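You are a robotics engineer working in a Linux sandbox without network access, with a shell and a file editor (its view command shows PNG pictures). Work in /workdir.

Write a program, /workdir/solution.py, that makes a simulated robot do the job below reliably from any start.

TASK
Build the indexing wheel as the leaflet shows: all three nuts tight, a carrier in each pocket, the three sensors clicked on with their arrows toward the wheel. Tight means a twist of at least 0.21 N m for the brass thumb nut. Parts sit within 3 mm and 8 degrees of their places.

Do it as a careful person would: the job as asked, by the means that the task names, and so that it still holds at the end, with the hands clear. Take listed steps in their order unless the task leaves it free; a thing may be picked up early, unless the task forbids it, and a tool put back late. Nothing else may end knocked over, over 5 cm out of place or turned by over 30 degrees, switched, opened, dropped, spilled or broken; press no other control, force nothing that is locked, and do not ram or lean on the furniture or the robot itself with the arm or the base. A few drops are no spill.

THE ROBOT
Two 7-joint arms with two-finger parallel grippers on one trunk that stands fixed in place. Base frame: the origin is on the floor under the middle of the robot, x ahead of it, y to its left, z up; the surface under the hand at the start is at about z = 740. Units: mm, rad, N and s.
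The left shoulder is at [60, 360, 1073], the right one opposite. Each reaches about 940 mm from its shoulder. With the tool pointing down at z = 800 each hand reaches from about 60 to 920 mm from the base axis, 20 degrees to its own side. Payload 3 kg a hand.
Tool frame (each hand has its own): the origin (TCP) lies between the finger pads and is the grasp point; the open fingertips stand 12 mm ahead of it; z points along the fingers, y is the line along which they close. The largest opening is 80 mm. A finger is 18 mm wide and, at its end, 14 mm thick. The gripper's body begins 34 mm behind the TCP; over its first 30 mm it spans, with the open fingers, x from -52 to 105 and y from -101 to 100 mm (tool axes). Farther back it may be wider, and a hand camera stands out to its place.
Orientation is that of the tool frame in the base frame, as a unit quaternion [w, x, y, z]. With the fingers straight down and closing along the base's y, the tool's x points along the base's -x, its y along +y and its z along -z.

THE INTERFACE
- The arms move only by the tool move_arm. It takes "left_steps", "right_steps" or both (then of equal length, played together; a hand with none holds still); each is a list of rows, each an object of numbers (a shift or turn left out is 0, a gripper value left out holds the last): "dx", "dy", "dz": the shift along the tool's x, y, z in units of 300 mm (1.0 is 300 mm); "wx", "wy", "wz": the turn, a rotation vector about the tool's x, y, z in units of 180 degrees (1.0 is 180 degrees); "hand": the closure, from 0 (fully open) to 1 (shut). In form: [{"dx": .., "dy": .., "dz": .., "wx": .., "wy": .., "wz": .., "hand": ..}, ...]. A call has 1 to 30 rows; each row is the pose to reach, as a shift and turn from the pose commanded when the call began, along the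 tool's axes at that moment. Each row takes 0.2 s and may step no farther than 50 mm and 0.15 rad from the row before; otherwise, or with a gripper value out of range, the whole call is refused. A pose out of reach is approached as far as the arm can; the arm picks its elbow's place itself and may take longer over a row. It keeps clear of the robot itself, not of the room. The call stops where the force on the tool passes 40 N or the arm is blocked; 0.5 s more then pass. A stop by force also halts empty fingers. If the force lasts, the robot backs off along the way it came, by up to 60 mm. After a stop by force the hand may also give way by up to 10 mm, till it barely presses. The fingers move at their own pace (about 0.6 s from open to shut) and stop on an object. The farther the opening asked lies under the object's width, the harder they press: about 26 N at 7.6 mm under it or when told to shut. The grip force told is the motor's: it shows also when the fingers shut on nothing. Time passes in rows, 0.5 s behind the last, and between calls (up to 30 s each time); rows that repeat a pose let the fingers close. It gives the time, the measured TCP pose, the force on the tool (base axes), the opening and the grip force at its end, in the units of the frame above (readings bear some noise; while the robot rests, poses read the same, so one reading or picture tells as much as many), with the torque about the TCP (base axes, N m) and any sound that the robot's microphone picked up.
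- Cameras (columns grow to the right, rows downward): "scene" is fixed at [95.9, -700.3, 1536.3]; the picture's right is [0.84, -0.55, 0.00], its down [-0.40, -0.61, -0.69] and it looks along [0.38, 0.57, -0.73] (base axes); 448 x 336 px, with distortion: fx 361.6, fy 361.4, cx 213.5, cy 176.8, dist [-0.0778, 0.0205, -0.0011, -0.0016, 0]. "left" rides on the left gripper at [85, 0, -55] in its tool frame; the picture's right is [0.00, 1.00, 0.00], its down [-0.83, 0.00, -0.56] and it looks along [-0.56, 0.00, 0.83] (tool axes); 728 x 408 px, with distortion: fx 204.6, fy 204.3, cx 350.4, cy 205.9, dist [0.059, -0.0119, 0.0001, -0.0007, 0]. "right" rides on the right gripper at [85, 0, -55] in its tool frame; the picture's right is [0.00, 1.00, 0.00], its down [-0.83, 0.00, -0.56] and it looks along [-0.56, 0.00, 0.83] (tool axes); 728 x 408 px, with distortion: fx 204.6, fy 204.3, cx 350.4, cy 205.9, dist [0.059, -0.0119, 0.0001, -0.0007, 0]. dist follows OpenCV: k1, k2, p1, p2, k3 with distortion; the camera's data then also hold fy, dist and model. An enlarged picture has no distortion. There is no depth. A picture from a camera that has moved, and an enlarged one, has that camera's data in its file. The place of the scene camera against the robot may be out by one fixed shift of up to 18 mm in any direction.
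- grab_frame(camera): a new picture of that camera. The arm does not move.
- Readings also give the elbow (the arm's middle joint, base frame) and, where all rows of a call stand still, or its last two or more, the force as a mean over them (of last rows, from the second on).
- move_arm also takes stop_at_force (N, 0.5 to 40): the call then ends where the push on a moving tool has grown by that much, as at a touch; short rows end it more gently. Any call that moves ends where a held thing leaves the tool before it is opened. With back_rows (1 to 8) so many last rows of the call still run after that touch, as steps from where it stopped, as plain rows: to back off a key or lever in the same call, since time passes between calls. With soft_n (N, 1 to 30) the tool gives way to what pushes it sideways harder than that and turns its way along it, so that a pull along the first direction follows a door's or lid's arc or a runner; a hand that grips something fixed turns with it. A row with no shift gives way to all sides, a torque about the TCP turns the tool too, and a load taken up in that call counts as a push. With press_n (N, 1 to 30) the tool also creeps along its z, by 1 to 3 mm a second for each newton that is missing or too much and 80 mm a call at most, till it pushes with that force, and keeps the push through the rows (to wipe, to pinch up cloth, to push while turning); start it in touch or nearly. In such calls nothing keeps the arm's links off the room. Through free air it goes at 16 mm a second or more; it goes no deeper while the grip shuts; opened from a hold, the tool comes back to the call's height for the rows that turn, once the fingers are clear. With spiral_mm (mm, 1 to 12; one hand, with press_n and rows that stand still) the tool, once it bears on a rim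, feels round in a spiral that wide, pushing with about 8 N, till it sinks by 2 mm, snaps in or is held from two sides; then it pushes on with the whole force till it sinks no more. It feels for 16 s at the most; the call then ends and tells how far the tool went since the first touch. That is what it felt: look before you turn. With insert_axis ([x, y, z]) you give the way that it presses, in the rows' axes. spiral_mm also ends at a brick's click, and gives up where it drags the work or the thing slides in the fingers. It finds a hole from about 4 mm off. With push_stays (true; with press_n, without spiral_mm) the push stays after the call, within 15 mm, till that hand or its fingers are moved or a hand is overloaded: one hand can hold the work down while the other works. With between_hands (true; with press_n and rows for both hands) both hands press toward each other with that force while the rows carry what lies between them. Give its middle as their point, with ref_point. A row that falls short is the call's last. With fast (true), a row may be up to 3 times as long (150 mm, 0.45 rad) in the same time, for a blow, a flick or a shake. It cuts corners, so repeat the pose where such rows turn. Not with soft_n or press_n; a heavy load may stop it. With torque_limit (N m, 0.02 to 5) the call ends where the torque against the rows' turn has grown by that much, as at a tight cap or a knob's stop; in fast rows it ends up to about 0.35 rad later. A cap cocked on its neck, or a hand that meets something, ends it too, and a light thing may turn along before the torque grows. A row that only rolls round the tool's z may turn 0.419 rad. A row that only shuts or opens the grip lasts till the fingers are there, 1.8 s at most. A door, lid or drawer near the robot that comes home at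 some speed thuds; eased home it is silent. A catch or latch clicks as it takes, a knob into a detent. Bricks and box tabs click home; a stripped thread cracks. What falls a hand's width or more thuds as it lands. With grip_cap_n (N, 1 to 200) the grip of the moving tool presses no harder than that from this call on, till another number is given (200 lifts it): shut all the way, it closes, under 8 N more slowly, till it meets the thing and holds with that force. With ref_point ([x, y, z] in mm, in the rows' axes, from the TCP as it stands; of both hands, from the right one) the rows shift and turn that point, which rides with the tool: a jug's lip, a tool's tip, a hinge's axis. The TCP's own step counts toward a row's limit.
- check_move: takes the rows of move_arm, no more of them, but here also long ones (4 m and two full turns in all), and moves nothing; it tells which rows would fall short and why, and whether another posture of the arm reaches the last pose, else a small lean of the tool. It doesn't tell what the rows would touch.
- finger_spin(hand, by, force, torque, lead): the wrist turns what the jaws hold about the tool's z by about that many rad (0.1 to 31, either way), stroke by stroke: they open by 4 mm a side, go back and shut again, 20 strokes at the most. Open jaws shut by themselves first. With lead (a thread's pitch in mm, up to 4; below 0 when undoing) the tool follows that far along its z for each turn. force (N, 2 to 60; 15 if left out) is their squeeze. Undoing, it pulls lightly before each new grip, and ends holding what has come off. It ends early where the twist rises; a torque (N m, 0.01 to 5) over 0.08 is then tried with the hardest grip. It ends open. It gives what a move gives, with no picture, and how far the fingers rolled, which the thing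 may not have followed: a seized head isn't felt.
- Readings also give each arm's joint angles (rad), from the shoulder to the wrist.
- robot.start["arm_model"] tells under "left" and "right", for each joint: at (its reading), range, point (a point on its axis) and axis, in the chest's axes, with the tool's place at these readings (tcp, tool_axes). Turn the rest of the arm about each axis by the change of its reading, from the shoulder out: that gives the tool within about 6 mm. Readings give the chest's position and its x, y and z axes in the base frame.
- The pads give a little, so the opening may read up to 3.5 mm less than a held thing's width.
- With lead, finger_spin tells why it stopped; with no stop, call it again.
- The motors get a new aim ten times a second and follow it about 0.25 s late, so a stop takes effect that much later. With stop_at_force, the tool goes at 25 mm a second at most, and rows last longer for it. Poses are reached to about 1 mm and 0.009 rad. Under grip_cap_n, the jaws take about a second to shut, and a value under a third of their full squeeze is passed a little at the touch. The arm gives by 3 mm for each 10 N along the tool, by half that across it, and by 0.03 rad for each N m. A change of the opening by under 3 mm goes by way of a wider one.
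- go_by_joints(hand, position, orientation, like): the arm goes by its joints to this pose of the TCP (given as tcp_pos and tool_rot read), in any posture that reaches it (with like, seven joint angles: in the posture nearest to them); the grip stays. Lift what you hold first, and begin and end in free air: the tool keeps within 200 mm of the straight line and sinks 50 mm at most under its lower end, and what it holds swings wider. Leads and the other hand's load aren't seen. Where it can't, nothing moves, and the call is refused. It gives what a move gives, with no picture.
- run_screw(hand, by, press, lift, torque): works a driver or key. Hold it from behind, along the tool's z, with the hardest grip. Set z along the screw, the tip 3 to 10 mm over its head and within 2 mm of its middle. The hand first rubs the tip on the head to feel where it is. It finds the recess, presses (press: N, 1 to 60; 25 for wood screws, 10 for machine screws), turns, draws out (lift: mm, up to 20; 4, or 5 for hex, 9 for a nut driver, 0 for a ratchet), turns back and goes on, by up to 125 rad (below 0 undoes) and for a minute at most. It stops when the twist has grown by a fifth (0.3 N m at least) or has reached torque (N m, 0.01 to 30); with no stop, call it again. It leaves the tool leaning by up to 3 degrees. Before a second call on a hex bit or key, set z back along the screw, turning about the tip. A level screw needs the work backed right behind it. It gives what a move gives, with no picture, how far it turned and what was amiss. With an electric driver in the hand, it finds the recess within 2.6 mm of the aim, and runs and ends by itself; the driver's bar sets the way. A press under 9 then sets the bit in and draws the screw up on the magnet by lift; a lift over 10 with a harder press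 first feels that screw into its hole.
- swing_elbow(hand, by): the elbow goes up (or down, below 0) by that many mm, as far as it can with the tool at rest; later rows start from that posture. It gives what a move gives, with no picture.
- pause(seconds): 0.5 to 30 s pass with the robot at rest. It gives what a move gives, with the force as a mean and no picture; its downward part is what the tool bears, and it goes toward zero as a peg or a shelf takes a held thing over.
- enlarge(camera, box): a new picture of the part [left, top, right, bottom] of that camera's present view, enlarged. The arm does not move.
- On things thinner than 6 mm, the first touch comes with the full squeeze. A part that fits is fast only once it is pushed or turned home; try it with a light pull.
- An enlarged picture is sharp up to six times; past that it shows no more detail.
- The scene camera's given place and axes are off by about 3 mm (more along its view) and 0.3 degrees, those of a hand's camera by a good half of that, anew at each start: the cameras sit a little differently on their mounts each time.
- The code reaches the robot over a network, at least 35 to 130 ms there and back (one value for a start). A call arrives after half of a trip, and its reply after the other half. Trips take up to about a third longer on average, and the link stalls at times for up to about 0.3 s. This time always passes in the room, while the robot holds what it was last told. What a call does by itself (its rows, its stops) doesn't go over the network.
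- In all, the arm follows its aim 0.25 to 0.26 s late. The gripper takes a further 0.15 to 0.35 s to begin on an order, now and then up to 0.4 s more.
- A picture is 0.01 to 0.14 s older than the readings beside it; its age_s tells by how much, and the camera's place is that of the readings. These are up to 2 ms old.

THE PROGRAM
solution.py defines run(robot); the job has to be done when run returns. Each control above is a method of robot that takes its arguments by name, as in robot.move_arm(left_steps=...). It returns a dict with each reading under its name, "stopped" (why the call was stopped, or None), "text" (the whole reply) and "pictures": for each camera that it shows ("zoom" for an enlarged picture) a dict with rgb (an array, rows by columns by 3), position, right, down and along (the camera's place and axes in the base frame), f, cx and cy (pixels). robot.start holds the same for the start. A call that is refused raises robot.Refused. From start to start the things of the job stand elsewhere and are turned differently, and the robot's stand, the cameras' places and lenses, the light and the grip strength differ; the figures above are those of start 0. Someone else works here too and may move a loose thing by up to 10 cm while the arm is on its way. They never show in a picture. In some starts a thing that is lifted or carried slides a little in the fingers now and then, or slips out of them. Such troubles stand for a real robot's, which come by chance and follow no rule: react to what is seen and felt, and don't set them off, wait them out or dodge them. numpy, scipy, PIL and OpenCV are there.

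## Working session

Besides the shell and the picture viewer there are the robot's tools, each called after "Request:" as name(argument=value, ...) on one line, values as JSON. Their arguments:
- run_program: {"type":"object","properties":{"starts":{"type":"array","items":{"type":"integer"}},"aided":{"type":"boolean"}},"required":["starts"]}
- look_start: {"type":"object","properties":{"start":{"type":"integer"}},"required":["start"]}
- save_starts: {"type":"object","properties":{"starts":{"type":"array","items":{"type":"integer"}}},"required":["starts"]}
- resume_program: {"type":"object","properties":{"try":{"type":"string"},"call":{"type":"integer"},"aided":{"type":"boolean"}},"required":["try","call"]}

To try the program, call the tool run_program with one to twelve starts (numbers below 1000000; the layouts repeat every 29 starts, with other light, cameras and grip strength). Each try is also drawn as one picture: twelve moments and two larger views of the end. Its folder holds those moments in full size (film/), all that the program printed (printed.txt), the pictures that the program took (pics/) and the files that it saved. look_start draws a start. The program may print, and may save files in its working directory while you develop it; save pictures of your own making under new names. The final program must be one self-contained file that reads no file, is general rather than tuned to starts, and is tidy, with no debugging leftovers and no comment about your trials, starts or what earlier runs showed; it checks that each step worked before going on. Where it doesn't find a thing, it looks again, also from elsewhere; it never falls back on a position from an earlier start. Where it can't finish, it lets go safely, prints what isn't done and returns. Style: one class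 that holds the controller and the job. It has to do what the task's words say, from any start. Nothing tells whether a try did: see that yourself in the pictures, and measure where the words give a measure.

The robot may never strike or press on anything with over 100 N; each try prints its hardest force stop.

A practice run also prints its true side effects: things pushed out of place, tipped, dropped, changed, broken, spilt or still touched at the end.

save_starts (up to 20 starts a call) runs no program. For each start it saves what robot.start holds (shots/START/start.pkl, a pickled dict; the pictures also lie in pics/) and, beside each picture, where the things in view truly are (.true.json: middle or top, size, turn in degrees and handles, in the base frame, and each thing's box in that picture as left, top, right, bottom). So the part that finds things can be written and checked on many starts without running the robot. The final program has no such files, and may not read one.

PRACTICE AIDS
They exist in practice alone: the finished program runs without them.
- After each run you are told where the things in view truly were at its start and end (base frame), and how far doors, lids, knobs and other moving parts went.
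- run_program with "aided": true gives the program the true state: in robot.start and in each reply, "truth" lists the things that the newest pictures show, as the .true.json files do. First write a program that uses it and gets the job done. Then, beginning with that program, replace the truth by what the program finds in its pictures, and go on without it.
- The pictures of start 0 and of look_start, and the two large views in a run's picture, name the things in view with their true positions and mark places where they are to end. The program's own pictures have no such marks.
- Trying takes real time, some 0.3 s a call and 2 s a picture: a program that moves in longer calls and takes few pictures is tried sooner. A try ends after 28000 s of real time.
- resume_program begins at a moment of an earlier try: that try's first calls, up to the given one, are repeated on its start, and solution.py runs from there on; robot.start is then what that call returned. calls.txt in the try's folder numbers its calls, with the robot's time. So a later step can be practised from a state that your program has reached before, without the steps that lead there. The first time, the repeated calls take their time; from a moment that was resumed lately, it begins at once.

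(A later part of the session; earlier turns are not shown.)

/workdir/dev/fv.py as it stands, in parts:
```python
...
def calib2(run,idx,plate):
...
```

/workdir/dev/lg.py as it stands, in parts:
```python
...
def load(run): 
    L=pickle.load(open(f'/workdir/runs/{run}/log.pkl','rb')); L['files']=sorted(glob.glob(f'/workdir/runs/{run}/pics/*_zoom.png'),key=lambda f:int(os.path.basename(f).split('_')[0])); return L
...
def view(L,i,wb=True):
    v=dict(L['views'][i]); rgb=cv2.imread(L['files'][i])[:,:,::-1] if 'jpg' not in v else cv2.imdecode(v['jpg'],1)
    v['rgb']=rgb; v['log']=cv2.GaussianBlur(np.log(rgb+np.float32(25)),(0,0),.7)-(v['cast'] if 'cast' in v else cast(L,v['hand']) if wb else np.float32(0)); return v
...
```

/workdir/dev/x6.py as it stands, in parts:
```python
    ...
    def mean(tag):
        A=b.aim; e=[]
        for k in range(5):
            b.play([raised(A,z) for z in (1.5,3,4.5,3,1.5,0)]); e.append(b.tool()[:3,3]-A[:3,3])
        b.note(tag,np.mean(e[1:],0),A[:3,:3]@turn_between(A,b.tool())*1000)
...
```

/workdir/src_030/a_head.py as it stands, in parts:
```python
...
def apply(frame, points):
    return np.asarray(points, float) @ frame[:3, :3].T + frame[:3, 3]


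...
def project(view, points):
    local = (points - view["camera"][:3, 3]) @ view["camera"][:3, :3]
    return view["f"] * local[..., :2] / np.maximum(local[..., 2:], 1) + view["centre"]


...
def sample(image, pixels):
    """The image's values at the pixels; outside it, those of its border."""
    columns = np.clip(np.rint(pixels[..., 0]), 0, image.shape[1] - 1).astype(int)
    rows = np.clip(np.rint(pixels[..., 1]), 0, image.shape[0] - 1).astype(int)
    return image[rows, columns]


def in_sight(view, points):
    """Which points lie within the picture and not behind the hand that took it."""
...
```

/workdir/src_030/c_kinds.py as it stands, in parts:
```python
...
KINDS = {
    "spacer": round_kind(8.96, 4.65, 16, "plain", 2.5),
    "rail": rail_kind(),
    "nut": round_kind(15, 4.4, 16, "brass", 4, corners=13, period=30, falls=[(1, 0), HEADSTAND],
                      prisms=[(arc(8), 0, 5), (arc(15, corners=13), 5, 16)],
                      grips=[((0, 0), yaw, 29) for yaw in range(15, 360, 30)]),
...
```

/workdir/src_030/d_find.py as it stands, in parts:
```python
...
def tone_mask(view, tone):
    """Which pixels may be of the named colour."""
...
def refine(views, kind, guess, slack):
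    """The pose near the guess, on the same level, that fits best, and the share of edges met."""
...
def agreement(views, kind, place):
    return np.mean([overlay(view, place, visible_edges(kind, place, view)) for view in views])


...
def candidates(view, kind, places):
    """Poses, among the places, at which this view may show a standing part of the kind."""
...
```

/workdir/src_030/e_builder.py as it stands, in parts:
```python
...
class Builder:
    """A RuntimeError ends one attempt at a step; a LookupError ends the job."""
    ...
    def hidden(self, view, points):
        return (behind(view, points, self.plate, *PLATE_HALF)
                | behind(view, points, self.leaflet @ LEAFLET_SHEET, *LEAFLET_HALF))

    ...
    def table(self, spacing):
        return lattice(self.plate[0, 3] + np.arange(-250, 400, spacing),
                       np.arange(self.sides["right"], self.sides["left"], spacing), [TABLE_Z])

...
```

```bash
cd /workdir && sed -n 420,900p src/e_builder.py
```

```text
            setbacks = sum(2 + 3 * (hand == other) + 5 * (angle_between(tool, earlier) < 0.4)
                           for other, earlier in self.tried if distance(tool, earlier) < 15)
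            picks.append((effort(hand, tool, width + 12, at_part) + 0.4 * (hand != self.hand)
                          + setbacks + np.linalg.norm(grip[:2, 3]) / 10, hand, grip, width))
        best = (np.inf, None, None, None, None)
        for picking, hand, grip, width in sorted(picks, key=lambda pick: pick[0]):
            if picking + 1.5 >= best[0]:
                break
            for goal in goals:
                turn = abs(wrist_roll(hand, goal @ grip) - wrist_roll(hand, part @ grip))
                total = picking + effort(hand, goal @ grip, width + 6, at_goal) + 0.1 * turn
                if total < best[0]:
                    best = (total, hand, grip, width, goal)
        return best

    def free_spots(self, kind, near):
        """Spots with room for a part: first those on the same side of the plate, by their room."""
        x, y = self.plate[:2, 3]
        lanes = np.arange(170, 380, 20) * (1 if near[1, 3] > y else -1)
        spots = lattice(np.arange(435, x + 90, 20), y + np.r_[lanes, -lanes], [TABLE_Z])
        room, _ = KDTree(self.obstacles(near)[:, :2]).query(spots[:, :2])
        order = np.lexsort((-room, (spots[:, 1] - y) * lanes[0] < 0))
        return spots[order][room[order] >= min(room.max(), abs(SURFACES[kind][:, :2]).max() + 16)]

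    def handiest(self, places, onward):
        """The places from which the move `onward(place)`, given as (grips, goals), is easiest."""
        costs = [self.plan(place, *onward(place))[0] for place in places]
        return [place for place, cost in zip(places, costs) if cost < min(costs) + 3]

    def plan_drag(self, kind, part, grips):
        """The (grasp, poses) by which to slide the part to where one of the grips fits well."""
        obstacles, floor = self.obstacles(part), apply(part, SURFACES[kind])[:, 2].min()
        others = KDTree(obstacles[abs(obstacles[:, 2] - floor) > 0.5, :2])
        least, best, shifts = np.inf, None, range(-200, 201, 25)
        for move in sorted(lattice(shifts, shifts, range(-75, 76, 25)), key=np.linalg.norm)[1:]:
            way = [nudged(part, (x, y, 0), (0, 0, turn / 100))
                   for x, y, turn in np.linspace(0, move, 13)]
            gaps = (others.query(apply(place, SURFACES[kind])[:, :2])[0].min() for place in way)
            cost, needed = np.linalg.norm(move) / 8, min(8, next(gaps) - 0.5)
            rolls = KINDS[kind]["period"] < 90 and abs(np.cross(move, part[:3, 2])[2]) > 12
            if cost + 4 < least and not rolls and all(gap > needed for gap in gaps):
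                cost += self.plan(way[-1], grips, way[-1:])[0]
                if cost < least:
                    pressing, *grasp, _ = self.plan(part, touches(kind, part), way[-1:])
                    if pressing < np.inf:
                        least, best = cost, (grasp, way[1:])
                        SCORES.append((cost, pressing, move))  #dev
        if best is None:
            raise RuntimeError(f"no hand can get at the {kind}")
        return best

    # ---------------------------------------------------------------------------- handling

    def reach(self, kind, part, hand, grip, width):
        """Puts the open fingers around the part, after a look; gives the pose that it saw."""
        self.use(hand)
        self.tried.append((hand, part @ grip))
        self.trail = [part[:2, 3]]
        self.travel(raised(part @ grip, 55), width + 12)
        found, share = refine([self.look_at_part(kind, part, 14)], kind, part, 3)
        self.note("pick", kind, hand, part[:2, 3], found[:2, 3] - part[:2, 3], share, keep=(kind, part))  #dev
        if share < (0.55 if stands(part) else 0.42) or distance(found, part) > 8:
            self.forget(part)
            raise RuntimeError(f"the {kind} is no longer where it was")
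        if not (self.feel(raised(found @ grip, 5), 4, 6) and self.feel(found @ grip, 1, 6)):
            raise RuntimeError(f"something keeps the fingers from the {kind}")
        return found

    def pick(self, kind, part, hand, grip, width):
        """Grips the part, and notes how the camera sees it sit while it hasn't yet been moved."""
        found = self.reach(kind, part, hand, grip, width)
        tool = self.tool()
        held = self.grip(0)
        self.note("grip", float(held), width, tool[:3, 3] - (found @ grip)[:3, 3])  #dev
        if not width - 7 < held < width + 2.5:
            self.grip(width + 12)
            raise RuntimeError(f"the fingers missed the {kind}")
        self.forget(part)
        hold = np.linalg.inv(tool) @ found
        hold[1, 3] -= (hold @ grip)[1, 3]    # the fingers centre the part
        self.held, self.hold, self.squint = kind, hold, np.zeros(3)
        if stands(found) and self.measure_hold() and angle_between(hold, self.hold) < 0.1:
            self.squint = np.clip(((self.hold - hold) @ grip)[:3, 3], -1.2, 1.2)
        self.hold = nudged(self.hold, -self.squint)

    def measure_hold(self):
        """Looks how the part sits in the fingers; tells whether that could be seen."""
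        place = self.tool() @ self.hold
        view = self.look_at_part(self.held, place, 10)
        if self.hidden(view, apply(place, KINDS[self.held]["face"])).any():
            return False
        hold, share = match_hold(view, self.held, nudged(self.hold, self.squint))
        self.note("hold", hold[:3, 3] - self.squint - self.hold[:3, 3], Rotation.from_matrix(hold[:3, :3] @ self.hold[:3, :3].T).as_rotvec() * 1000, share, keep=(self.held, self.hold))  #dev
        if share > 0.5:
            self.hold = nudged(hold, -self.squint)
        return share > 0.5

    def release(self, opening):
        self.held = None
        self.grip(opening)

    def set_down(self, goal):
        """Puts the held part on the table."""
        target = goal @ np.linalg.inv(self.hold)
        self.travel(raised(target, 40))
        self.trail = [goal[:2, 3]]
        if self.feel(raised(target, 6), 3, 4):
            self.feel(raised(target, -2), 1, 4)
        self.release(self.read("width") + 12)

    def put_aside(self):
        """Puts the held part on the table, turned so that it is easiest for the arm."""
        obstacles, grip = self.obstacles(None), np.linalg.inv(self.hold)
        rest = min(rests(self.held), key=lambda rest: (rest @ grip)[2, 2])
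        goals = [turn @ rest for spot in self.free_spots(self.held, pose(SHOULDER[self.hand]))[:10]
                 for turn in turned(spot)]
        self.set_down(min(goals, key=lambda goal: effort(
            self.hand, raised(goal @ grip, 5), self.read("width") + 12, obstacles)))

    def shift(self, kind, part, options):
        """Moves the part by the first possible one of the (grips, goals); tells whether it did."""
        for grips, goals in options:
            cost, *grasp, goal = self.plan(part, grips, goals) if goals else (np.inf, None)
            if cost < np.inf:
                self.note("SHIFT", kind, cost, grasp[0], "lean", (part @ grasp[1])[2, 0], (goal @ grasp[1])[2, 0], goal[:3, 3], goal[2, 2])  #dev
                self.pick(kind, part, *grasp)
                self.set_down(goal)
                return True
        return False

    def drag(self, kind, part, grips):
        """Draws a part that none of the grips fits along the table, under the shut fingertips."""
        self.forget(part)
        self.trail = [part[:2, 3]]
        grasp, way = self.plan_drag(kind, part, grips)
        self.note("DRAG", kind, *SCORES[-1], grasp[0], "lean", (part @ grasp[1])[2, 0], grasp[1][:2, 3])  #dev
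        self.reach(kind, part, *grasp)
        self.grip(0)
        self.feel(raised(self.aim, -6), 0.8, 3)
        corners = [place @ np.linalg.inv(part) @ self.aim for place in way]
        self.trail = [way[-1][:2, 3]]
        self.play([self.aim] * 3 + route(self.hand, self.aim, corners, 8), press_n=8)

    def relay(self, kind, part, goals):
        """Moves a part that can't be taken straight to one of the goals to where it can."""
        grips = top_grips(kind, np.arange(-3, 4) * 0.15, 50)
        options = ((grips, self.handiest(turned(spot), lambda _: (top_grips(kind), goals)))
                   for spot in self.free_spots(kind, part)[::8])
        if self.plan(part, grips, [part])[0] == np.inf or not self.shift(kind, part, options):
            self.drag(kind, part, grips)

    def right(self, kind, part):
        """Tips a fallen part a quarter turn upward, or lays it where that can be done."""
        def tipping(spot, fallen=part):
            return (fallen_grips(kind, fallen, TIPPING_LEANS),
                    [turn @ rest for rest in tipped(kind, fallen) for turn in turned(spot)])

        def laying(spot):
            places = [turn @ rested(kind, part) for turn in turned(spot)]
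            return grips, self.handiest(places, lambda place: tipping(spot, place))

        grips, spots = fallen_grips(kind, part, (0, -0.3, 0.3)), self.free_spots(kind, part)
        options = itertools.chain(map(tipping, spots), map(laying, spots[::3]))
        if not self.shift(kind, part, options):
            self.drag(kind, part, grips)

    def lower(self, goal, clear, searching):
        """Feels the held part down to the goal from `clear` mm over it; tells if it went on."""
        leeway = {"nut": 10.5, "sensor": 1.2, "scanner": 1.2}.get(self.held, 4)
        target = goal @ np.linalg.inv(self.hold)
        if not self.feel(raised(target, clear + 2), 2, 4):
            return False
        self.note("above", self.tool()[:3, 3] - raised(target, clear + 2)[:3, 3])  #dev
        if self.feel(raised(target, max(clear - 8, 0)), 1.5, 6):
            self.feel(raised(target, -0.8), 3.5, 7)
        short = self.tool()[2, 3] - target[2, 3]
        self.note("lower", self.tool()[:3, 3] - target[:3, 3], self.read("contact_force"), self.reading["stopped"])  #dev
        if short > leeway and searching:
            self.play([self.aim] * 2, press_n=8, spiral_mm=3)
            self.note("SPIRAL", self.tool()[:3, 3] - target[:3, 3], self.read("contact_force"), remarks(self.reading))  #dev
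            self.move(raised(placed(self.aim, *target[:2, 3]), 1))
        self.measure_hold()
        miss = np.linalg.inv(goal) @ self.tool() @ self.hold
        self.note("miss", miss[:3, 3], miss[:2, 2] * 1000)  #dev
        return (apply(miss, KINDS[self.held]["edges"][:, 0] * (1, 1, 0))[:, 2].max() < leeway + 2
                and (self.held != "carrier" or np.linalg.norm(miss[:2, 3]) < 1.6))

    def clicked(self):
        """Presses the held sensor home, and tells whether it then stands a light pull."""
        home = self.aim
        self.feel(raised(home, -8), 1, 12)
        self.note("press", self.tool()[:3, 3] - home[:3, 3], self.read("contact_force"), self.reading["stopped"])  #dev
        home = self.tool()
        self.feel(raised(home, 5), 0.6, 3)
        self.note("pull", self.tool()[:3, 3] - home[:3, 3], self.read("contact_force"), self.reading["stopped"])  #dev
        if self.tool()[2, 3] > home[2, 3] + 2:
            return False
        self.feel(raised(home, -5), 1, 8)
        return True

    def insert(self, place, entry, slide):
        """Brings the held part over something `entry` mm high, to `slide` mm over its place."""
        place = raised(place, slide)
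        clear = entry - place[2, 3]
        for attempt in range(4):
            self.check_plate(self.plate @ place @ np.linalg.inv(self.hold))
            self.travel(raised(self.plate @ place @ np.linalg.inv(self.hold), clear + 14))
            if not self.measure_hold() or self.hold[2, 2] > -np.cos(0.2):
                raise RuntimeError(f"the {self.held} sits askew in the fingers")
            if self.lower(self.plate @ place, clear, searching=not slide or attempt > 1):
                if self.held not in ("sensor", "scanner") or self.clicked():
                    return
            self.note("AGAIN")  #dev
            self.feel(raised(self.aim, 25), 4, 12)
        raise RuntimeError(f"the {self.held} would not go on")

    def snug(self):
        """Turns the held nut on in small steps, and gives the greatest steady twist."""
        twists, greatest = [0, 0], 0
        while len(twists) < 14 and greatest < TIGHT[0]:
            self.roll(0.05)
            twists.append(self.read("wrist_torque")[2])
            greatest = max(greatest, np.median(twists[-3:]))
        self.note("snug", greatest, np.array(twists[2:]))  #dev
        return greatest

    def tighten(self, seat):
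        """Screws the nut down by half turns; `seat` is where the TCP ends on the tight nut."""
        side, flat = SIDE[self.hand], np.pi / 6
        rise, yaw = self.aim[2, 3] - seat[2], heading(self.aim)
        unwound = azimuth(self.hand, self.aim) + np.pi * (2 - side) / 4
        yaw += flat * round(wrap(unwound - yaw) / flat)
        twists = []
        for stroke in range(40):
            self.release(40)
            start = tool_pose(seat + (0, 0, max(0.5, rise - stroke * PITCH / 2)), yaw)
            self.roll(side * (wrist_roll(self.hand, self.aim) - wrist_roll(self.hand, start)))
            self.move(start)
            if self.grip(0) < 24:
                self.grip(40)
                raise RuntimeError("the nut came off its thread")
            if not self.roll(np.pi, torque_limit=0.2):
                twists.append(self.snug())
                if any(felt > least for felt, least in zip(sorted(twists, reverse=True), TIGHT)):
                    self.note("tight", stroke, rise, self.tool()[:3, 3] - seat)  #dev
                    return
        raise LookupError("the nut turns without getting tight")

    def inspect(self, kind, place):
        """Looks, from more than one side if need be, whether the part sits in its place."""
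        above = self.aim
        for turn in np.copysign((0, 0.7, 1.4), SIDE[self.hand] * wrist_roll(self.hand, above)):
            if turn:
                self.check_plate(above)
                self.travel(above @ pose(yaw=turn))
            goal = self.plate @ place
            found, share = refine([self.look_at_part(kind, goal, 12)], kind, goal, 2)
            self.note("inspect", found[:2, 3] - goal[:2, 3], turn_between(goal, found)[2], share, keep=(kind, goal))  #dev
            if share > 0.5 and distance(found, goal) < 3:
                return
        raise RuntimeError(f"the {kind} is not in its place")

    # ----------------------------------------------------------------------------- the job

    def fit(self, kind, place, entry, slide):
        """One attempt at a step of the leaflet; tells whether the step is now done."""
        parts = self.at_hand(kind)
        parts = [part for part in parts if part[2, 3] > TABLE_Z + 1][:1] or parts    # strays first
        if not stands(parts[0]):
            self.right(kind, parts[0])
            return False
        goals = [self.plate @ place @ pose((0, 0, slide), yaw)
                 for yaw in np.radians(range(0, 360, KINDS[kind]["period"] or 15))]
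        plan, part = min(((self.plan(part, top_grips(kind), goals), part) for part in parts),
                         key=lambda option: option[0][0])
        if plan[0] > 30:
            self.relay(kind, part, goals)
            return False
        _, hand, grip, width, goal = plan
        self.note("plan", kind, hand, plan[0], heading(part @ grip), heading(goal @ grip))  #dev
        place = raised(np.linalg.inv(self.plate) @ goal, -slide)
        self.pick(kind, part, hand, grip, width)
        self.insert(place, entry, slide)
        self.trail = [goal[:2, 3]]
        if kind == "nut":
            self.tighten((self.plate @ place @ grip)[:3, 3])
        self.release(width + 6)
        self.withdraw()
        self.inspect(kind, place)
        self.fitted.append((kind, place))
        return True

    def clear_hand(self):
        if self.held:
            self.put_aside()
        self.withdraw()

    def complete(self, kind, *step):
        """Does a step of the leaflet, sorting out after each attempt that didn't finish it."""
        self.trail, self.tried = [], []
        trouble = f"the {kind} can't be taken to its place"
        for attempt in range(24):
            try:
                if attempt:
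                    self.clear_hand()
                    self.search(kind)
                    if not self.at_hand(kind):
                        raise LookupError(f"no {kind} is to be seen")
                if self.at_hand(kind) and self.fit(kind, *step):
                    return
            except (RuntimeError, self.robot.Refused) as error:
                trouble = str(error)
                self.note("TROUBLE", trouble, self.tool()[:3, 3])  #dev
        raise LookupError(trouble)

    def build(self):
        troubles = (LookupError, RuntimeError, self.robot.Refused)
        try:
            if self.leaflet is None:  #dev
                self.survey()  #dev
            #final self.survey()
            for step in STEPS:
                if step is not STEPS[len(self.fitted)]: continue  #dev
                self.snapshot()  #dev
                self.complete(*step)
        except troubles as error:
            self.note("GAVEUP", traceback.format_exc()[-400:].replace("\n", "|"))  #dev
            print(f"Stopped: {error}. Not done:", ", ".join(s[0] for s in STEPS[len(self.fitted):]))
        for _ in range(3):
            try:
                self.clear_hand()
                return self.park()
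            except troubles as error:
                print(f"The {self.hand} hand is not yet clear: {error}")


def run(robot):
    Builder(robot).build()
```

```bash
cd /workdir && cat dev/build.py && cat dev/ed.py && cat dev/fv.py && cat dev/n.sh && ls runs | tail -30 && ls dev
```

```text
"""build.py [final] [stop=N] [resume=RUN:STEP] [exp=file]"""
import sys,glob,pickle,base64,re
opt=dict((a.split('=')+[1])[:2] for a in sys.argv[1:])
src=''.join(open(f).read() for f in sorted(glob.glob('/workdir/src/*.py')))
if 'final' in opt:
    src=''.join(l for l in src.splitlines(True) if not l.rstrip().endswith('#dev'))
    src=re.sub(r'#final ?','',src)
else:
    res=None
    if 'resume' in opt:
        r,k=opt['resume'].split(':'); c,st=pickle.load(open(f'/workdir/runs/{r}/log.pkl','rb'))['snaps'][int(k)]
        res=base64.b64encode(pickle.dumps(st)).decode(); print('resume at call',c)
    src+=f"\nSTOP_AT={opt.get('stop')}\nRESUME={res!r}\n"+open('/workdir/dev/tail.py').read()
    if 'exp' in opt: src+=open(opt['exp']).read()
open(opt.get('out','/workdir/solution.py'),'w').write(src)
compile(src,'s','exec'); print(len(src.splitlines()),'lines')
class Ed:
    def __init__(s,n): s.p=f'/workdir/src/{n}.py'; s.s=open(s.p).read()
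    def rep(s,a,b,n=1):
        assert s.s.count(a)==n,(s.s.count(a),a); s.s=s.s.replace(a,b); s.save()
    def cut(s,a,b,new):
        assert s.s.count(a)==1,(s.s.count(a),a); i=s.s.index(a); j=s.s.index(b,i) if b else len(s.s); s.s=s.s[:i]+new+s.s[j:]; s.save()
    def save(s): open(s.p,'w').write(s.s)
A,B,C,D,E=[Ed(n) for n in ('a_head','b_model','c_kinds','d_find','e_builder')]
"""views from a final run's pics"""
import json
from lg import *
def files(run): return sorted(glob.glob(f'/workdir/runs/{run}/pics/*_zoom.png'),key=lambda f:int(os.path.basename(f).split('_')[0]))
def fview(run,i,cast=0,off=(0,0,0),opening=80):
    f=files(run)[i]; j=json.load(open(f[:-3]+'json')); C=np.eye(4); U,_,V=np.linalg.svd(np.c_[j['right'],j['down'],j['along']]); C[:3,:3]=U@V; C[:3,3]=np.add(j['position'],off)
    rgb=cv2.imread(f)[:,:,::-1]
    return dict(camera=C,tool=C@np.linalg.inv(CAMERA_MOUNT),opening=opening,f=j['f'],centre=np.array([j['cx'],j['cy']]),rgb=rgb,log=cv2.GaussianBlur(np.log(rgb+np.float32(25)),(0,0),.7)-np.float32(cast))
def calib(run,idx,plate):
    V=[fview(run,i) for i in idx]
    def sc(x): return [(w,plate_edges(plate,w)) for w in [dict(v,camera=nudged(v['camera'],x)) for v in V]]
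    x,s=align(sc,[5,5,5],(20,14,10,7,5,3,2)); V=[fview(run,i,0,x) for i in idx]; face=apply(plate,PLATE_FACE)
    g=np.median(np.vstack([sample(v['log'],project(v,face[in_sight(v,face)])) for v in V]),axis=0); print('off',x,s,g-g.mean())
    return dict(cast=g-g.mean(),off=x)
def calib2(run,idx,plate):
    V=[fview(run,i) for i in idx]
    def cam(C,x): return nudged(C@nudged(np.eye(4),x[3:6],x[6:9]),x[:3])
    def sc(x): return [(w,plate_edges(nudged(plate,(0,0,0),(0,0,x[9])),w)) for w in [dict(v,camera=cam(v['camera'],x)) for v in V]]
    x,s=align(sc,[5]*3+[3]*3+[.006]*3+[.01],(20,14,10,7,5,3,2,2)); V=[w for w,_ in sc(x)]; face=apply(plate,PLATE_FACE)
    g=np.median(np.vstack([sample(v['log'],project(v,face[in_sight(v,face)])) for v in V]),axis=0); print('off',x,s,g-g.mean())
    def get(i,**k):
        v=fview(run,i,g-g.mean(),x[:3],**k); v['camera']=v['camera']@nudged(np.eye(4),x[3:6],x[6:9]); return v
    return get
#!/bin/bash
# n.sh run pattern
grep -E "$2" runs/$1/notes.txt | sed -E 's/stopped in row ([0-9]+) \((left|right) hand\):/@\1/g; s/the force on the tool changed by as much as was asked; the commanded pose now lies on the row.s line, as far along as the tool got/TOUCH/g; s/; the commanded pose is now the measured one//g; s/ t[0-9]+ / /; s/\[.stopped.*$//; s/ +/ /g' | cut -c1-${3:-190}
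028_start24
028_start27
028_start3
028_start7
028_start8
028_start9
029_start58
029_start66
029_start68
029_start70
029_start71
029_start72
029_start74
029_start78
029_start80
029_start81
029_start82
029_start84
030_start1016
030_start1017
030_start1018
030_start1019
030_start1020
030_start1021
030_start1022
030_start1024
030_start1026
030_start1030
030_start1032
030_start1033
base0.py
build.py
c1.py
c2.py
cal.py
cal009.pkl
cal2.py
cal3.py
calls.py
cl.py
ed.py
ef.py
ends.py
feat.py
feat2.py
fv.py
h1.py
h2.py
ik.py
lg.py
map.py
mont.py
n.sh
ortho.py
p1.py
p2.py
p3.py
q7.py
r1.py
s1.py
s2.py
s3.py
s4.py
s5.py
sheet.py
show.py
sim.py
st.py
stats.py
survey_body.py
t1.py
tail.py
tile.py
tri.py
x1.py
x10.py
x2.py
x3.py
x4.py
x4v.py
x5.py
x6.py
x7.py
x8.py
x9.py
y1.py
y2.py
y3.py
z1.py
z2.py
z3.py
z4.py
```

```bash
cd /workdir && cat dev/tail.py && python3 dev/build.py stop=0
```

```text
import pickle, time, traceback, base64, copy, re
np.set_printoptions(precision=2, suppress=True, linewidth=200)
LOG = dict(calls=[], views=[], notes=[], snaps={}, keep=[])
STATE_KEYS = None
def remarks(reply):
    return " | ".join(l for l in reply["text"].split("\n") if l and not re.match(r"(t:|left_|right_|chest |stopped:|(left|right) joints allow)", l))
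def _record(self, control, arguments, reply):
    LOG["calls"].append((control, {k: (len(v) if k.endswith("steps") else v) for k, v in arguments.items()},
                         {k: v for k, v in reply.items() if k not in ("pictures", "text")}, remarks(reply)))
    r = remarks(reply)
    if control == "move_arm" and ("reach" in r or "thud" in r or "leant" in r or (reply["stopped"] and "stop_at_force" not in arguments and "press_n" not in arguments and "torque_limit" not in arguments) or "crack" in r):
        self.note("REMARK", reply["stopped"], r[:300])
def _record_view(self, hand, view):
    LOG["views"].append(dict({k: v for k, v in view.items() if k != "log"}, hand=hand, call=len(LOG["calls"])))
def _note(self, *a, keep=None):
    s = " ".join(f"{x:.2f}" if isinstance(x, float) else str(x) for x in a)
    LOG["notes"].append(f"c{len(LOG['calls'])} v{len(LOG['views'])-1} t{self.reading['t']:.0f} #{len(self.fitted)} {s}")
    if keep is not None: LOG["keep"].append((a[0], len(LOG["views"]) - 1, keep))
def _snapshot(self):
    LOG["snaps"][len(self.fitted)] = (len(LOG["calls"]), copy.deepcopy({k: v for k, v in vars(self).items() if k not in ("robot",)}))
    if STOP_AT is not None and len(self.fitted) >= STOP_AT: raise KeyboardInterrupt
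Builder.record, Builder.record_view, Builder.note, Builder.snapshot = _record, _record_view, _note, _snapshot
def run(robot):
    t = time.time()
    if RESUME:
        b = Builder.__new__(Builder); vars(b).update(pickle.loads(base64.b64decode(RESUME))); b.robot = robot
        b.reading.update(robot.start)
    else:
        b = Builder(robot)
    try:
        EXPERIMENT(b) if "EXPERIMENT" in globals() else b.build()
    except KeyboardInterrupt:
        pass
    except BaseException:
        b.note("CRASH", traceback.format_exc()); print(traceback.format_exc()[-300:])
    for v in LOG["snaps"].values(): v[1]["reading"].pop("pictures", None)
    pickle.dump(LOG, open("log.pkl", "wb"))
    open("notes.txt", "w").write("\n".join(LOG["notes"]) + "\n")
    print("fitted", len(b.fitted), "sim", round(b.reading["t"]), "real", round(time.time() - t), [n.split()[3] + n.split()[4] for n in LOG["notes"] if n.split()[4].isupper()][:20])
1603 lines
```

Request:
run_program(starts=[1032])

```text
start 1032: the program ran to its end; ended at 94 s after 75 calls; force stops 0; side effects: none; picture: runs/031_start1032/film.png
truly, at the start (base frame, mm): white spacer middle [588.0, -114.0, 748.0], turned 37.0 degrees; white spacer middle [391.0, 275.0, 748.0], turned -120.0 degrees; white spacer middle [406.0, -136.0, 748.0], turned 97.0 degrees; white spacer middle [537.0, 169.0, 748.0], turned 177.0 degrees; curved guide rail middle [303.0, -222.0, 745.0], turned -72.0 degrees; curved guide rail middle [432.0, 171.0, 745.0], turned -87.0 degrees; green thrust ring middle [300.0, 292.0, 745.0], turned 10.0 degrees; purple star wheel middle [585.0, 283.0, 748.0], turned -89.0 degrees; purple star wheel middle [439.0, 400.0, 748.0], turned 72.0 degrees; steel clamp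 collar middle [468.0, 290.0, 744.0], turned -135.0 degrees; white test carrier middle [289.0, -1.0, 763.0], turned 79.0 degrees; white test carrier middle [467.0, -262.0, 763.0], turned 173.0 degrees; white test carrier middle [384.0, -302.0, 763.0], turned -112.0 degrees; white test carrier middle [610.0, -339.0, 763.0], turned -150.0 degrees; brass thumb nut middle [499.0, -131.0, 748.0], turned 79.0 degrees; brass thumb nut middle [282.0, 69.0, 748.0], turned -142.0 degrees
truly, at the end (base frame, mm): white spacer middle [588.0, -114.0, 748.0], turned 37.0 degrees; white spacer middle [391.0, 275.0, 748.0], turned -120.0 degrees; white spacer middle [406.0, -136.0, 748.0], turned 97.0 degrees; white spacer middle [537.0, 169.0, 748.0], turned 177.0 degrees; curved guide rail middle [303.0, -222.0, 745.0], turned -72.0 degrees; curved guide rail middle [432.0, 171.0, 745.0], turned -87.0 degrees; green thrust ring middle [300.0, 292.0, 745.0], turned 10.0 degrees; purple star wheel middle [585.0, 283.0, 748.0], turned -89.0 degrees; purple star wheel middle [439.0, 400.0, 748.0], turned 72.0 degrees; steel clamp collar middle [468.0, 290.0, 744.0], turned -135.0 degrees; white test carrier middle [289.0, -1.0, 763.0], turned 79.0 degrees; white test carrier middle [467.0, -262.0, 763.0], turned 173.0 degrees; white test carrier middle [384.0, -302.0, 763.0], turned -112.0 degrees; white test carrier middle [610.0, -339.0, 763.0], turned -150.0 degrees; brass thumb nut middle [499.0, -131.0, 748.0], turned 79.0 degrees; brass thumb nut middle [282.0, 69.0, 748.0], turned -142.0 degrees
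fitted 0 sim 94 real 150 []
```

```bash
cd /workdir && cat runs/031_start1032/notes.txt | cut -c1-900; head -c 600 runs/030_start1032/calls.txt; wc -l runs/030_*/calls.txt; sed -n 70,130p runs/030_start1032/calls.txt | cut -c1-110
```

```text
c5 v0 t8 #0 plate 0.75 [448.29  19.08]
c23 v6 t33 #0 cal right [449.94  19.96] -0.32 [-0.93  0.2   2.9 ] [ 0.06 -2.26  0.93] 0.96
c59 v17 t76 #0 cal left [450.04  20.08] -1.27 [-1.69 -0.14 -1.22] [-0.57 -1.53  1.37] 0.97
c75 v22 t94 #0 around [210. -36.] -0.02 542.00 -680.00
c75 v22 t94 #0 stock 20 [('spacer', [537.0, 169.0]), ('wheel', [585.0, 283.0]), ('carrier', [610.0, -339.0]), ('carrier', [384.0, -302.0]), ('wheel', [438.0, 400.0]), ('carrier', [468.0, -262.0]), ('carrier', [289.0, -1.0]), ('spacer', [391.0, 275.0]), ('collar', [468.0, 290.0]), ('ring', [300.0, 292.0]), ('nut', [301.0, 453.0]), ('spacer', [588.0, -114.0]), ('spacer', [406.0, -136.0]), ('rail', [432.0, 164.0]), ('nut', [500.0, -132.0]), ('sensor', [493.0, -400.0]), ('nut', [281.0, 69.0]), ('rail', [305.0, -228.0]), ('scanner', [550.0, -275.0]), ('sensor', [350.0, -113.0])]
1 1.3 s move_arm
2 3.7 s go_by_joints
3 5.7 s move_arm
4 6.8 s pause
5 7.0 s enlarge
6 10.9 s move_arm
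7 12.0 s pause
8 12.1 s enlarge
9 13.9 s move_arm
10 15.0 s pause
11 15.3 s enlarge
12 18.6 s move_arm
13 19.7 s pause
14 19.8 s enlarge
15 22.7 s move_arm
16 23.8 s pause
17 23.9 s enlarge
18 25.6 s move_arm
19 26.7 s pause
20 26.8 s enlarge
21 29.7 s move_arm
22 30.8 s pause
23 30.9 s enlarge
24 32.6 s move_arm
25 35.9 s move_arm
26 37.0 s pause
27 37.1 s enlarge
28 39.0 s move_arm
29 40.1 s pause
30 40.2 s enlarge
31 41.5 s move_arm
32 42.6 s pause
33 42.7 s enlarge
34 44.2 s move_arm
35 4   934 runs/030_start1016/calls.txt
  1168 runs/030_start1017/calls.txt
  1197 runs/030_start1018/calls.txt
   996 runs/030_start1019/calls.txt
   944 runs/030_start1020/calls.txt
   949 runs/030_start1021/calls.txt
   944 runs/030_start1022/calls.txt
   949 runs/030_start1024/calls.txt
   950 runs/030_start1026/calls.txt
  2615 runs/030_start1030/calls.txt
  1294 runs/030_start1032/calls.txt
   910 runs/030_start1033/calls.txt
 13850 total
70 90.6 s move_arm
71 91.7 s pause
72 91.9 s enlarge
73 93.8 s move_arm
74 95.0 s pause
75 95.1 s enlarge
76 126.1 s move_arm
77 128.1 s move_arm
78 129.3 s pause
79 129.4 s enlarge
80 131.4 s move_arm
81 132.6 s pause
82 132.7 s enlarge
83 134.7 s move_arm
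84 135.8 s pause
85 135.9 s enlarge
86 137.4 s move_arm
87 138.5 s pause
88 138.6 s enlarge
89 140.6 s move_arm
90 141.7 s pause
91 141.9 s enlarge
92 176.9 s move_arm
93 179.3 s move_arm
94 180.5 s go_by_joints
95 182.5 s move_arm
96 184.1 s move_arm
97 184.9 s move_arm
98 186.0 s pause
99 186.1 s enlarge
100 188.8 s move_arm
101 190.4 s move_arm
102 191.2 s move_arm
103 192.1 s move_arm
104 193.2 s pause
105 193.3 s enlarge
106 196.3 s move_arm
107 197.5 s go_by_joints
108 199.2 s move_arm
109 200.0 s move_arm
110 200.8 s move_arm
111 202.0 s pause
112 202.1 s enlarge
113 205.2 s move_arm
114 206.4 s move_arm
115 207.2 s move_arm
116 208.4 s pause
117 208.5 s enlarge
118 214.1 s move_arm
119 218.2 s move_arm
120 219.4 s go_by_joints
121 220.9 s move_arm
122 221.8 s move_arm
123 222.6 s move_arm
124 223.7 s pause
125 223.8 s enlarge
126 226.3 s move_arm
127 228.1 s move_arm
128 228.9 s move_arm
129 229.7 s move_arm
130 230.9 s pause
```

```bash
cd /workdir/dev && cat lg.py | head -50; cat > w1.py <<'E'
from fv import *
run='031_start1032'
L=pickle.load(open(f'/workdir/runs/{run}/log.pkl','rb')); st=L['snaps'][0][1]
b=Builder.__new__(Builder); vars(b).update(st)
rail=[p for k,p in b.loose if k=='rail' and p[1,3]<0][0]
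g=calib2('030_start1032',range(1,7),b.plate)
for name,V in (('031',[view(run,i) for i in range(7,12)]),('030',[g(i) for i in range(7,12)])):
  for v in V:
    face=apply(rail,KINDS['rail']['face'])
    s=(in_sight(v,face)&~b.hidden(v,face)).mean()
    if s>.3:
        f,sh=refine([v],'rail',rail,3)
        print(name,s,sh,agreement([v],'rail',f),sample(tone_mask(v,'dark'),project(v,face)).mean(),f[:2,3],[c[:2,3] for c in candidates(v,'rail',b.table(1.5))])
E
python3 w1.py
```

```text
import sys,pickle,glob,os; sys.path.insert(0,'/workdir')
exec(''.join(open(f).read() for f in sorted(glob.glob('/workdir/src/*.py'))))
np.set_printoptions(precision=2,suppress=True,linewidth=200)
def load(run): 
    L=pickle.load(open(f'/workdir/runs/{run}/log.pkl','rb')); L['files']=sorted(glob.glob(f'/workdir/runs/{run}/pics/*_zoom.png'),key=lambda f:int(os.path.basename(f).split('_')[0])); return L
def cast(L,h):
    if ('cast',h) not in L:
        n=[int(x.split()[1][1:]) for x in L['notes'] if ' cal '+h in x][0]; face=apply(L['snaps'][0][1]['plate'],PLATE_FACE)
        g=np.median(np.vstack([sample(v['log'],project(v,face[in_sight(v,face)])) for v in [view(L,j,False) for j in range(n-5,n+1)]]),axis=0); L['cast',h]=g-g.mean()
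    return L['cast',h]
def view(L,i,wb=True):
    v=dict(L['views'][i]); rgb=cv2.imread(L['files'][i])[:,:,::-1] if 'jpg' not in v else cv2.imdecode(v['jpg'],1)
    v['rgb']=rgb; v['log']=cv2.GaussianBlur(np.log(rgb+np.float32(25)),(0,0),.7)-(v['cast'] if 'cast' in v else cast(L,v['hand']) if wb else np.float32(0)); return v
def draw(v,edges=None,label=''):
    im=v['rgb'][:,:,::-1].copy()
    if edges is not None:
        for p,s in zip(project(v,edges[:,0]),in_sight(v,edges[:,0])): cv2.circle(im,tuple(np.rint(p*8).astype(int).tolist()),10,(0,255,0) if s else (0,0,255),-1,cv2.LINE_AA,3)
    cv2.putText(im,label,(3,24),0,.9,(0,255,255),2); return im
def tile(ims,cols,sc,out='/workdir/v/a.png'):
    ims=[cv2.resize(i,(int(728*sc),int(409*sc)),interpolation=cv2.INTER_AREA) for i in ims]
    ims+=[ims[0]*0]*(-len(ims)%cols)
    cv2.imwrite(out,np.vstack([np.hstack(ims[i:i+cols]) for i in range(0,len(ims),cols)]))
if __name__=='__main__':
    ims=[]
    for a in sys.argv[3:]:
        if 'start' in a: L=load(a); r=a
        else: ims.append(draw(view(L,int(a)),label=r[9:]+':'+a))
    tile(ims,int(sys.argv[1]),float(sys.argv[2]))
off [ 1.63 -0.54 -0.64  0.2  -0.63  2.57 -0.   -0.    0.    0.  ] 0.9651515151515152 [-0.02 -0.05  0.07]Traceback (most recent call last):
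  File "/workdir/dev/w1.py", line 7, in <module>
    for name,V in (('031',[view(run,i) for i in range(7,12)]),('030',[g(i) for i in range(7,12)])):
                           ~~~~^^^^^^^
  File "/workdir/dev/lg.py", line 12, in view
    v=dict(L['views'][i]); rgb=cv2.imread(L['files'][i])[:,:,::-1] if 'jpg' not in v else cv2.imdecode(v['jpg'],1)
           ~^^^^^^^^^
TypeError: string indices must be integers, not 'str'
```

```bash
cd /workdir/dev && sed -i 's/^L=pickle.load.*; st=/L=load(run); st=/; s/view(run,i) for/view(L,i) for/' w1.py && python3 w1.py
```

```text
off [ 1.63 -0.54 -0.64  0.2  -0.63  2.57 -0.   -0.    0.    0.  ] 0.9651515151515152 [-0.02 -0.05  0.07]
031 1.0 0.9072164948453608 0.7886576329256516 1.0 [ 304.85 -228.34] [array([ 305.04, -228.5 ]), array([429.54, 161.5 ]), array([ 320.04, -221.  ]), array([ 288.54, -231.5 ]), array([408.54, 163.  ])]
031 1.0 0.8247422680412371 0.7648211234403874 1.0 [ 305.62 -229.14] [array([ 305.04, -228.5 ])]
031 0.7777777777777778 0.9672131147540983 0.5006450803147492 0.22222222 [ 305.56 -228.72] []
030 1.0 0.9381443298969072 0.8116072968952007 1.0 [ 304.69 -228.03] [array([ 305.04, -228.5 ]), array([429.54, 161.5 ]), array([ 320.04, -221.  ]), array([ 287.04, -231.5 ]), array([410.04, 163.  ])]
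030 1.0 0.8350515463917526 0.7624872324262852 1.0 [ 304.75 -228.94] [array([ 305.04, -228.5 ])]
030 0.7777777777777778 0.8852459016393442 0.5024227800332424 0.22222222 [ 304.9  -228.72] [array([408.54, -77.  ])]
```

```bash
cd /workdir/dev && cat > w1.py <<'E'
from fv import *
run='031_start1032'
L=load(run); st=L['snaps'][0][1]
b=Builder.__new__(Builder); vars(b).update(st)
g=calib2('030_start1032',range(1,7),b.plate); h=calib2('030_start1032',range(12,18),b.plate)
for name,V in (('031',[view(L,i) for i in [*range(7,12),*range(18,23)]]),('030',[g(i) for i in range(7,12)]+[h(i) for i in range(18,23)])):
  for kind,p in b.loose:
    face=apply(p,KINDS[kind]['face'])
    S=[i for i,v in enumerate(V) if (in_sight(v,face)&~b.hidden(v,face)).mean()>.85]; W=[V[i] for i in S]
    f,sh=refine(W,kind,p,3); al=agreement(W,kind,f); tone=np.mean([sample(tone_mask(v,KINDS[kind]['tone']),project(v,face)) for v in W])
    if sh+al<1.62 or kind=='rail': print(name,kind,p[:2,3],S,round(sh,2),round(al,2),round(tone,2),np.array([agreement([v],kind,f) for v in W]))
E
python3 w1.py; python3 sheet.py 030_start1032 23 40 1 6 /workdir/v/a.png; cat sheet.py
```

```text
off [ 1.63 -0.54 -0.64  0.2  -0.63  2.57 -0.   -0.    0.    0.  ] 0.9651515151515152 [-0.02 -0.05  0.07]
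off [-0.17  0.61 -0.19 -0.35  2.96  0.04 -0.    0.   -0.    0.  ] 0.9642023346303502 [ 0.   -0.04  0.04]
031 rail [431.74 164.05] [7, 8, 9] 0.92 0.79 1.0 [0.86 0.76 0.76]
031 nut [281.46  68.64] [0, 1, 8, 9] 0.7 0.92 1.0 [0.95 0.88 0.92 0.94]
031 rail [ 305.34 -228.4 ] [0, 1] 0.84 0.77 1.0 [0.79 0.74]
031 scanner [ 550.04 -274.65] [2, 3, 5] 0.76 0.81 1.0 [0.76 0.81 0.87]
031 sensor [ 349.62 -112.57] [0, 1, 2, 9] 0.81 0.75 1.0 [0.74 0.74 0.78 0.73]
030 rail [431.74 164.05] [7, 8, 9] 0.92 0.8 1.0 [0.84 0.78 0.77]
030 sensor [ 493.09 -399.72] [1, 2, 3] 0.89 0.71 1.0 [0.66 0.7  0.77]
030 rail [ 305.34 -228.4 ] [0, 1] 0.81 0.77 1.0 [0.8  0.74]
030 scanner [ 550.04 -274.65] [2, 3, 5] 0.69 0.77 1.0 [0.73 0.79 0.79]
"""sheet.py RUN first last step cols [out]"""
import sys,glob,os
from PIL import Image,ImageDraw
f=sorted(glob.glob(f'/workdir/runs/{sys.argv[1]}/pics/*_zoom.png'),key=lambda f:int(os.path.basename(f).split('_')[0]))
a,b,s,c=map(int,sys.argv[2:6]); idx=list(range(a,min(b,len(f)),s)); w=1600//c; h=w*408//728
out=Image.new('RGB',(w*c,h*((len(idx)+c-1)//c)))
for k,i in enumerate(idx):
    im=Image.open(f[i]).resize((w,h),Image.LANCZOS); ImageDraw.Draw(im).text((2,1),str(i),fill='yellow'); out.paste(im,(k%c*w,k//c*h))
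out.save('/workdir/v/'+(sys.argv[6] if len(sys.argv)>6 else 'a')+'.png')Traceback (most recent call last):
  File "/workdir/dev/sheet.py", line 9, in <module>
    out.save('/workdir/v/'+(sys.argv[6] if len(sys.argv)>6 else 'a')+'.png')
    ~~~~~~~~^^^^^^^^^^^^^^^^^^^^^^^^^^^^^^^^^^^^^^^^^^^^^^^^^^^^^^^^^^^^^^^^
    fp = builtins.open(filename, "w+b")
FileNotFoundError: [Errno 2] No such file or directory: '/workdir/v//workdir/v/a.png.png'
```

```bash
cd /workdir/dev && python3 sheet.py 030_start1032 23 47 1 6; sed -n 130,200p ../runs/030_start1032/calls.txt | awk '{printf "%s:%s:%s ", $1,$2,substr($4,1,2)}'
```

```text
130:230.9:pa 131:231.0:en 132:234.0:mo 133:235.2:go 134:236.9:mo 135:237.7:mo 136:238.6:mo 137:239.7:pa 138:239.8:en 139:242.8:mo 140:244.2:mo 141:245.1:mo 142:246.2:pa 143:246.3:en 144:251.5:mo 145:253.3:mo 146:254.1:mo 147:255.2:mo 148:256.3:pa 149:256.4:en 150:259.6:mo 151:261.5:mo 152:262.7:mo 153:263.8:pa 154:263.9:en 155:266.5:mo 156:267.3:mo 157:268.2:mo 158:269.3:pa 159:269.4:en 160:270.5:mo 161:271.3:mo 162:272.4:pa 163:272.6:en 164:274.4:mo 165:276.4:mo 166:278.7:mo 167:279.8:pa 168:279.9:en 169:281.3:mo 170:283.3:mo 171:284.3:mo 172:285.5:pa 173:285.6:en 174:289.7:mo 175:291.2:go 176:292.6:mo 177:293.4:mo 178:294.4:mo 179:295.6:pa 180:295.7:en 181:299.0:mo 182:300.8:mo 183:302.0:mo 184:303.1:pa 185:303.3:en 186:306.9:mo 187:307.8:mo 188:308.6:mo 189:309.7:pa 190:309.9:en 191:311.2:mo 192:312.0:mo 193:313.1:pa 194:313.3:en 195:315.1:mo 196:317.1:mo 197:319.4:mo 198:320.5:pa 199:320.6:en 200:322.3:mo 
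```

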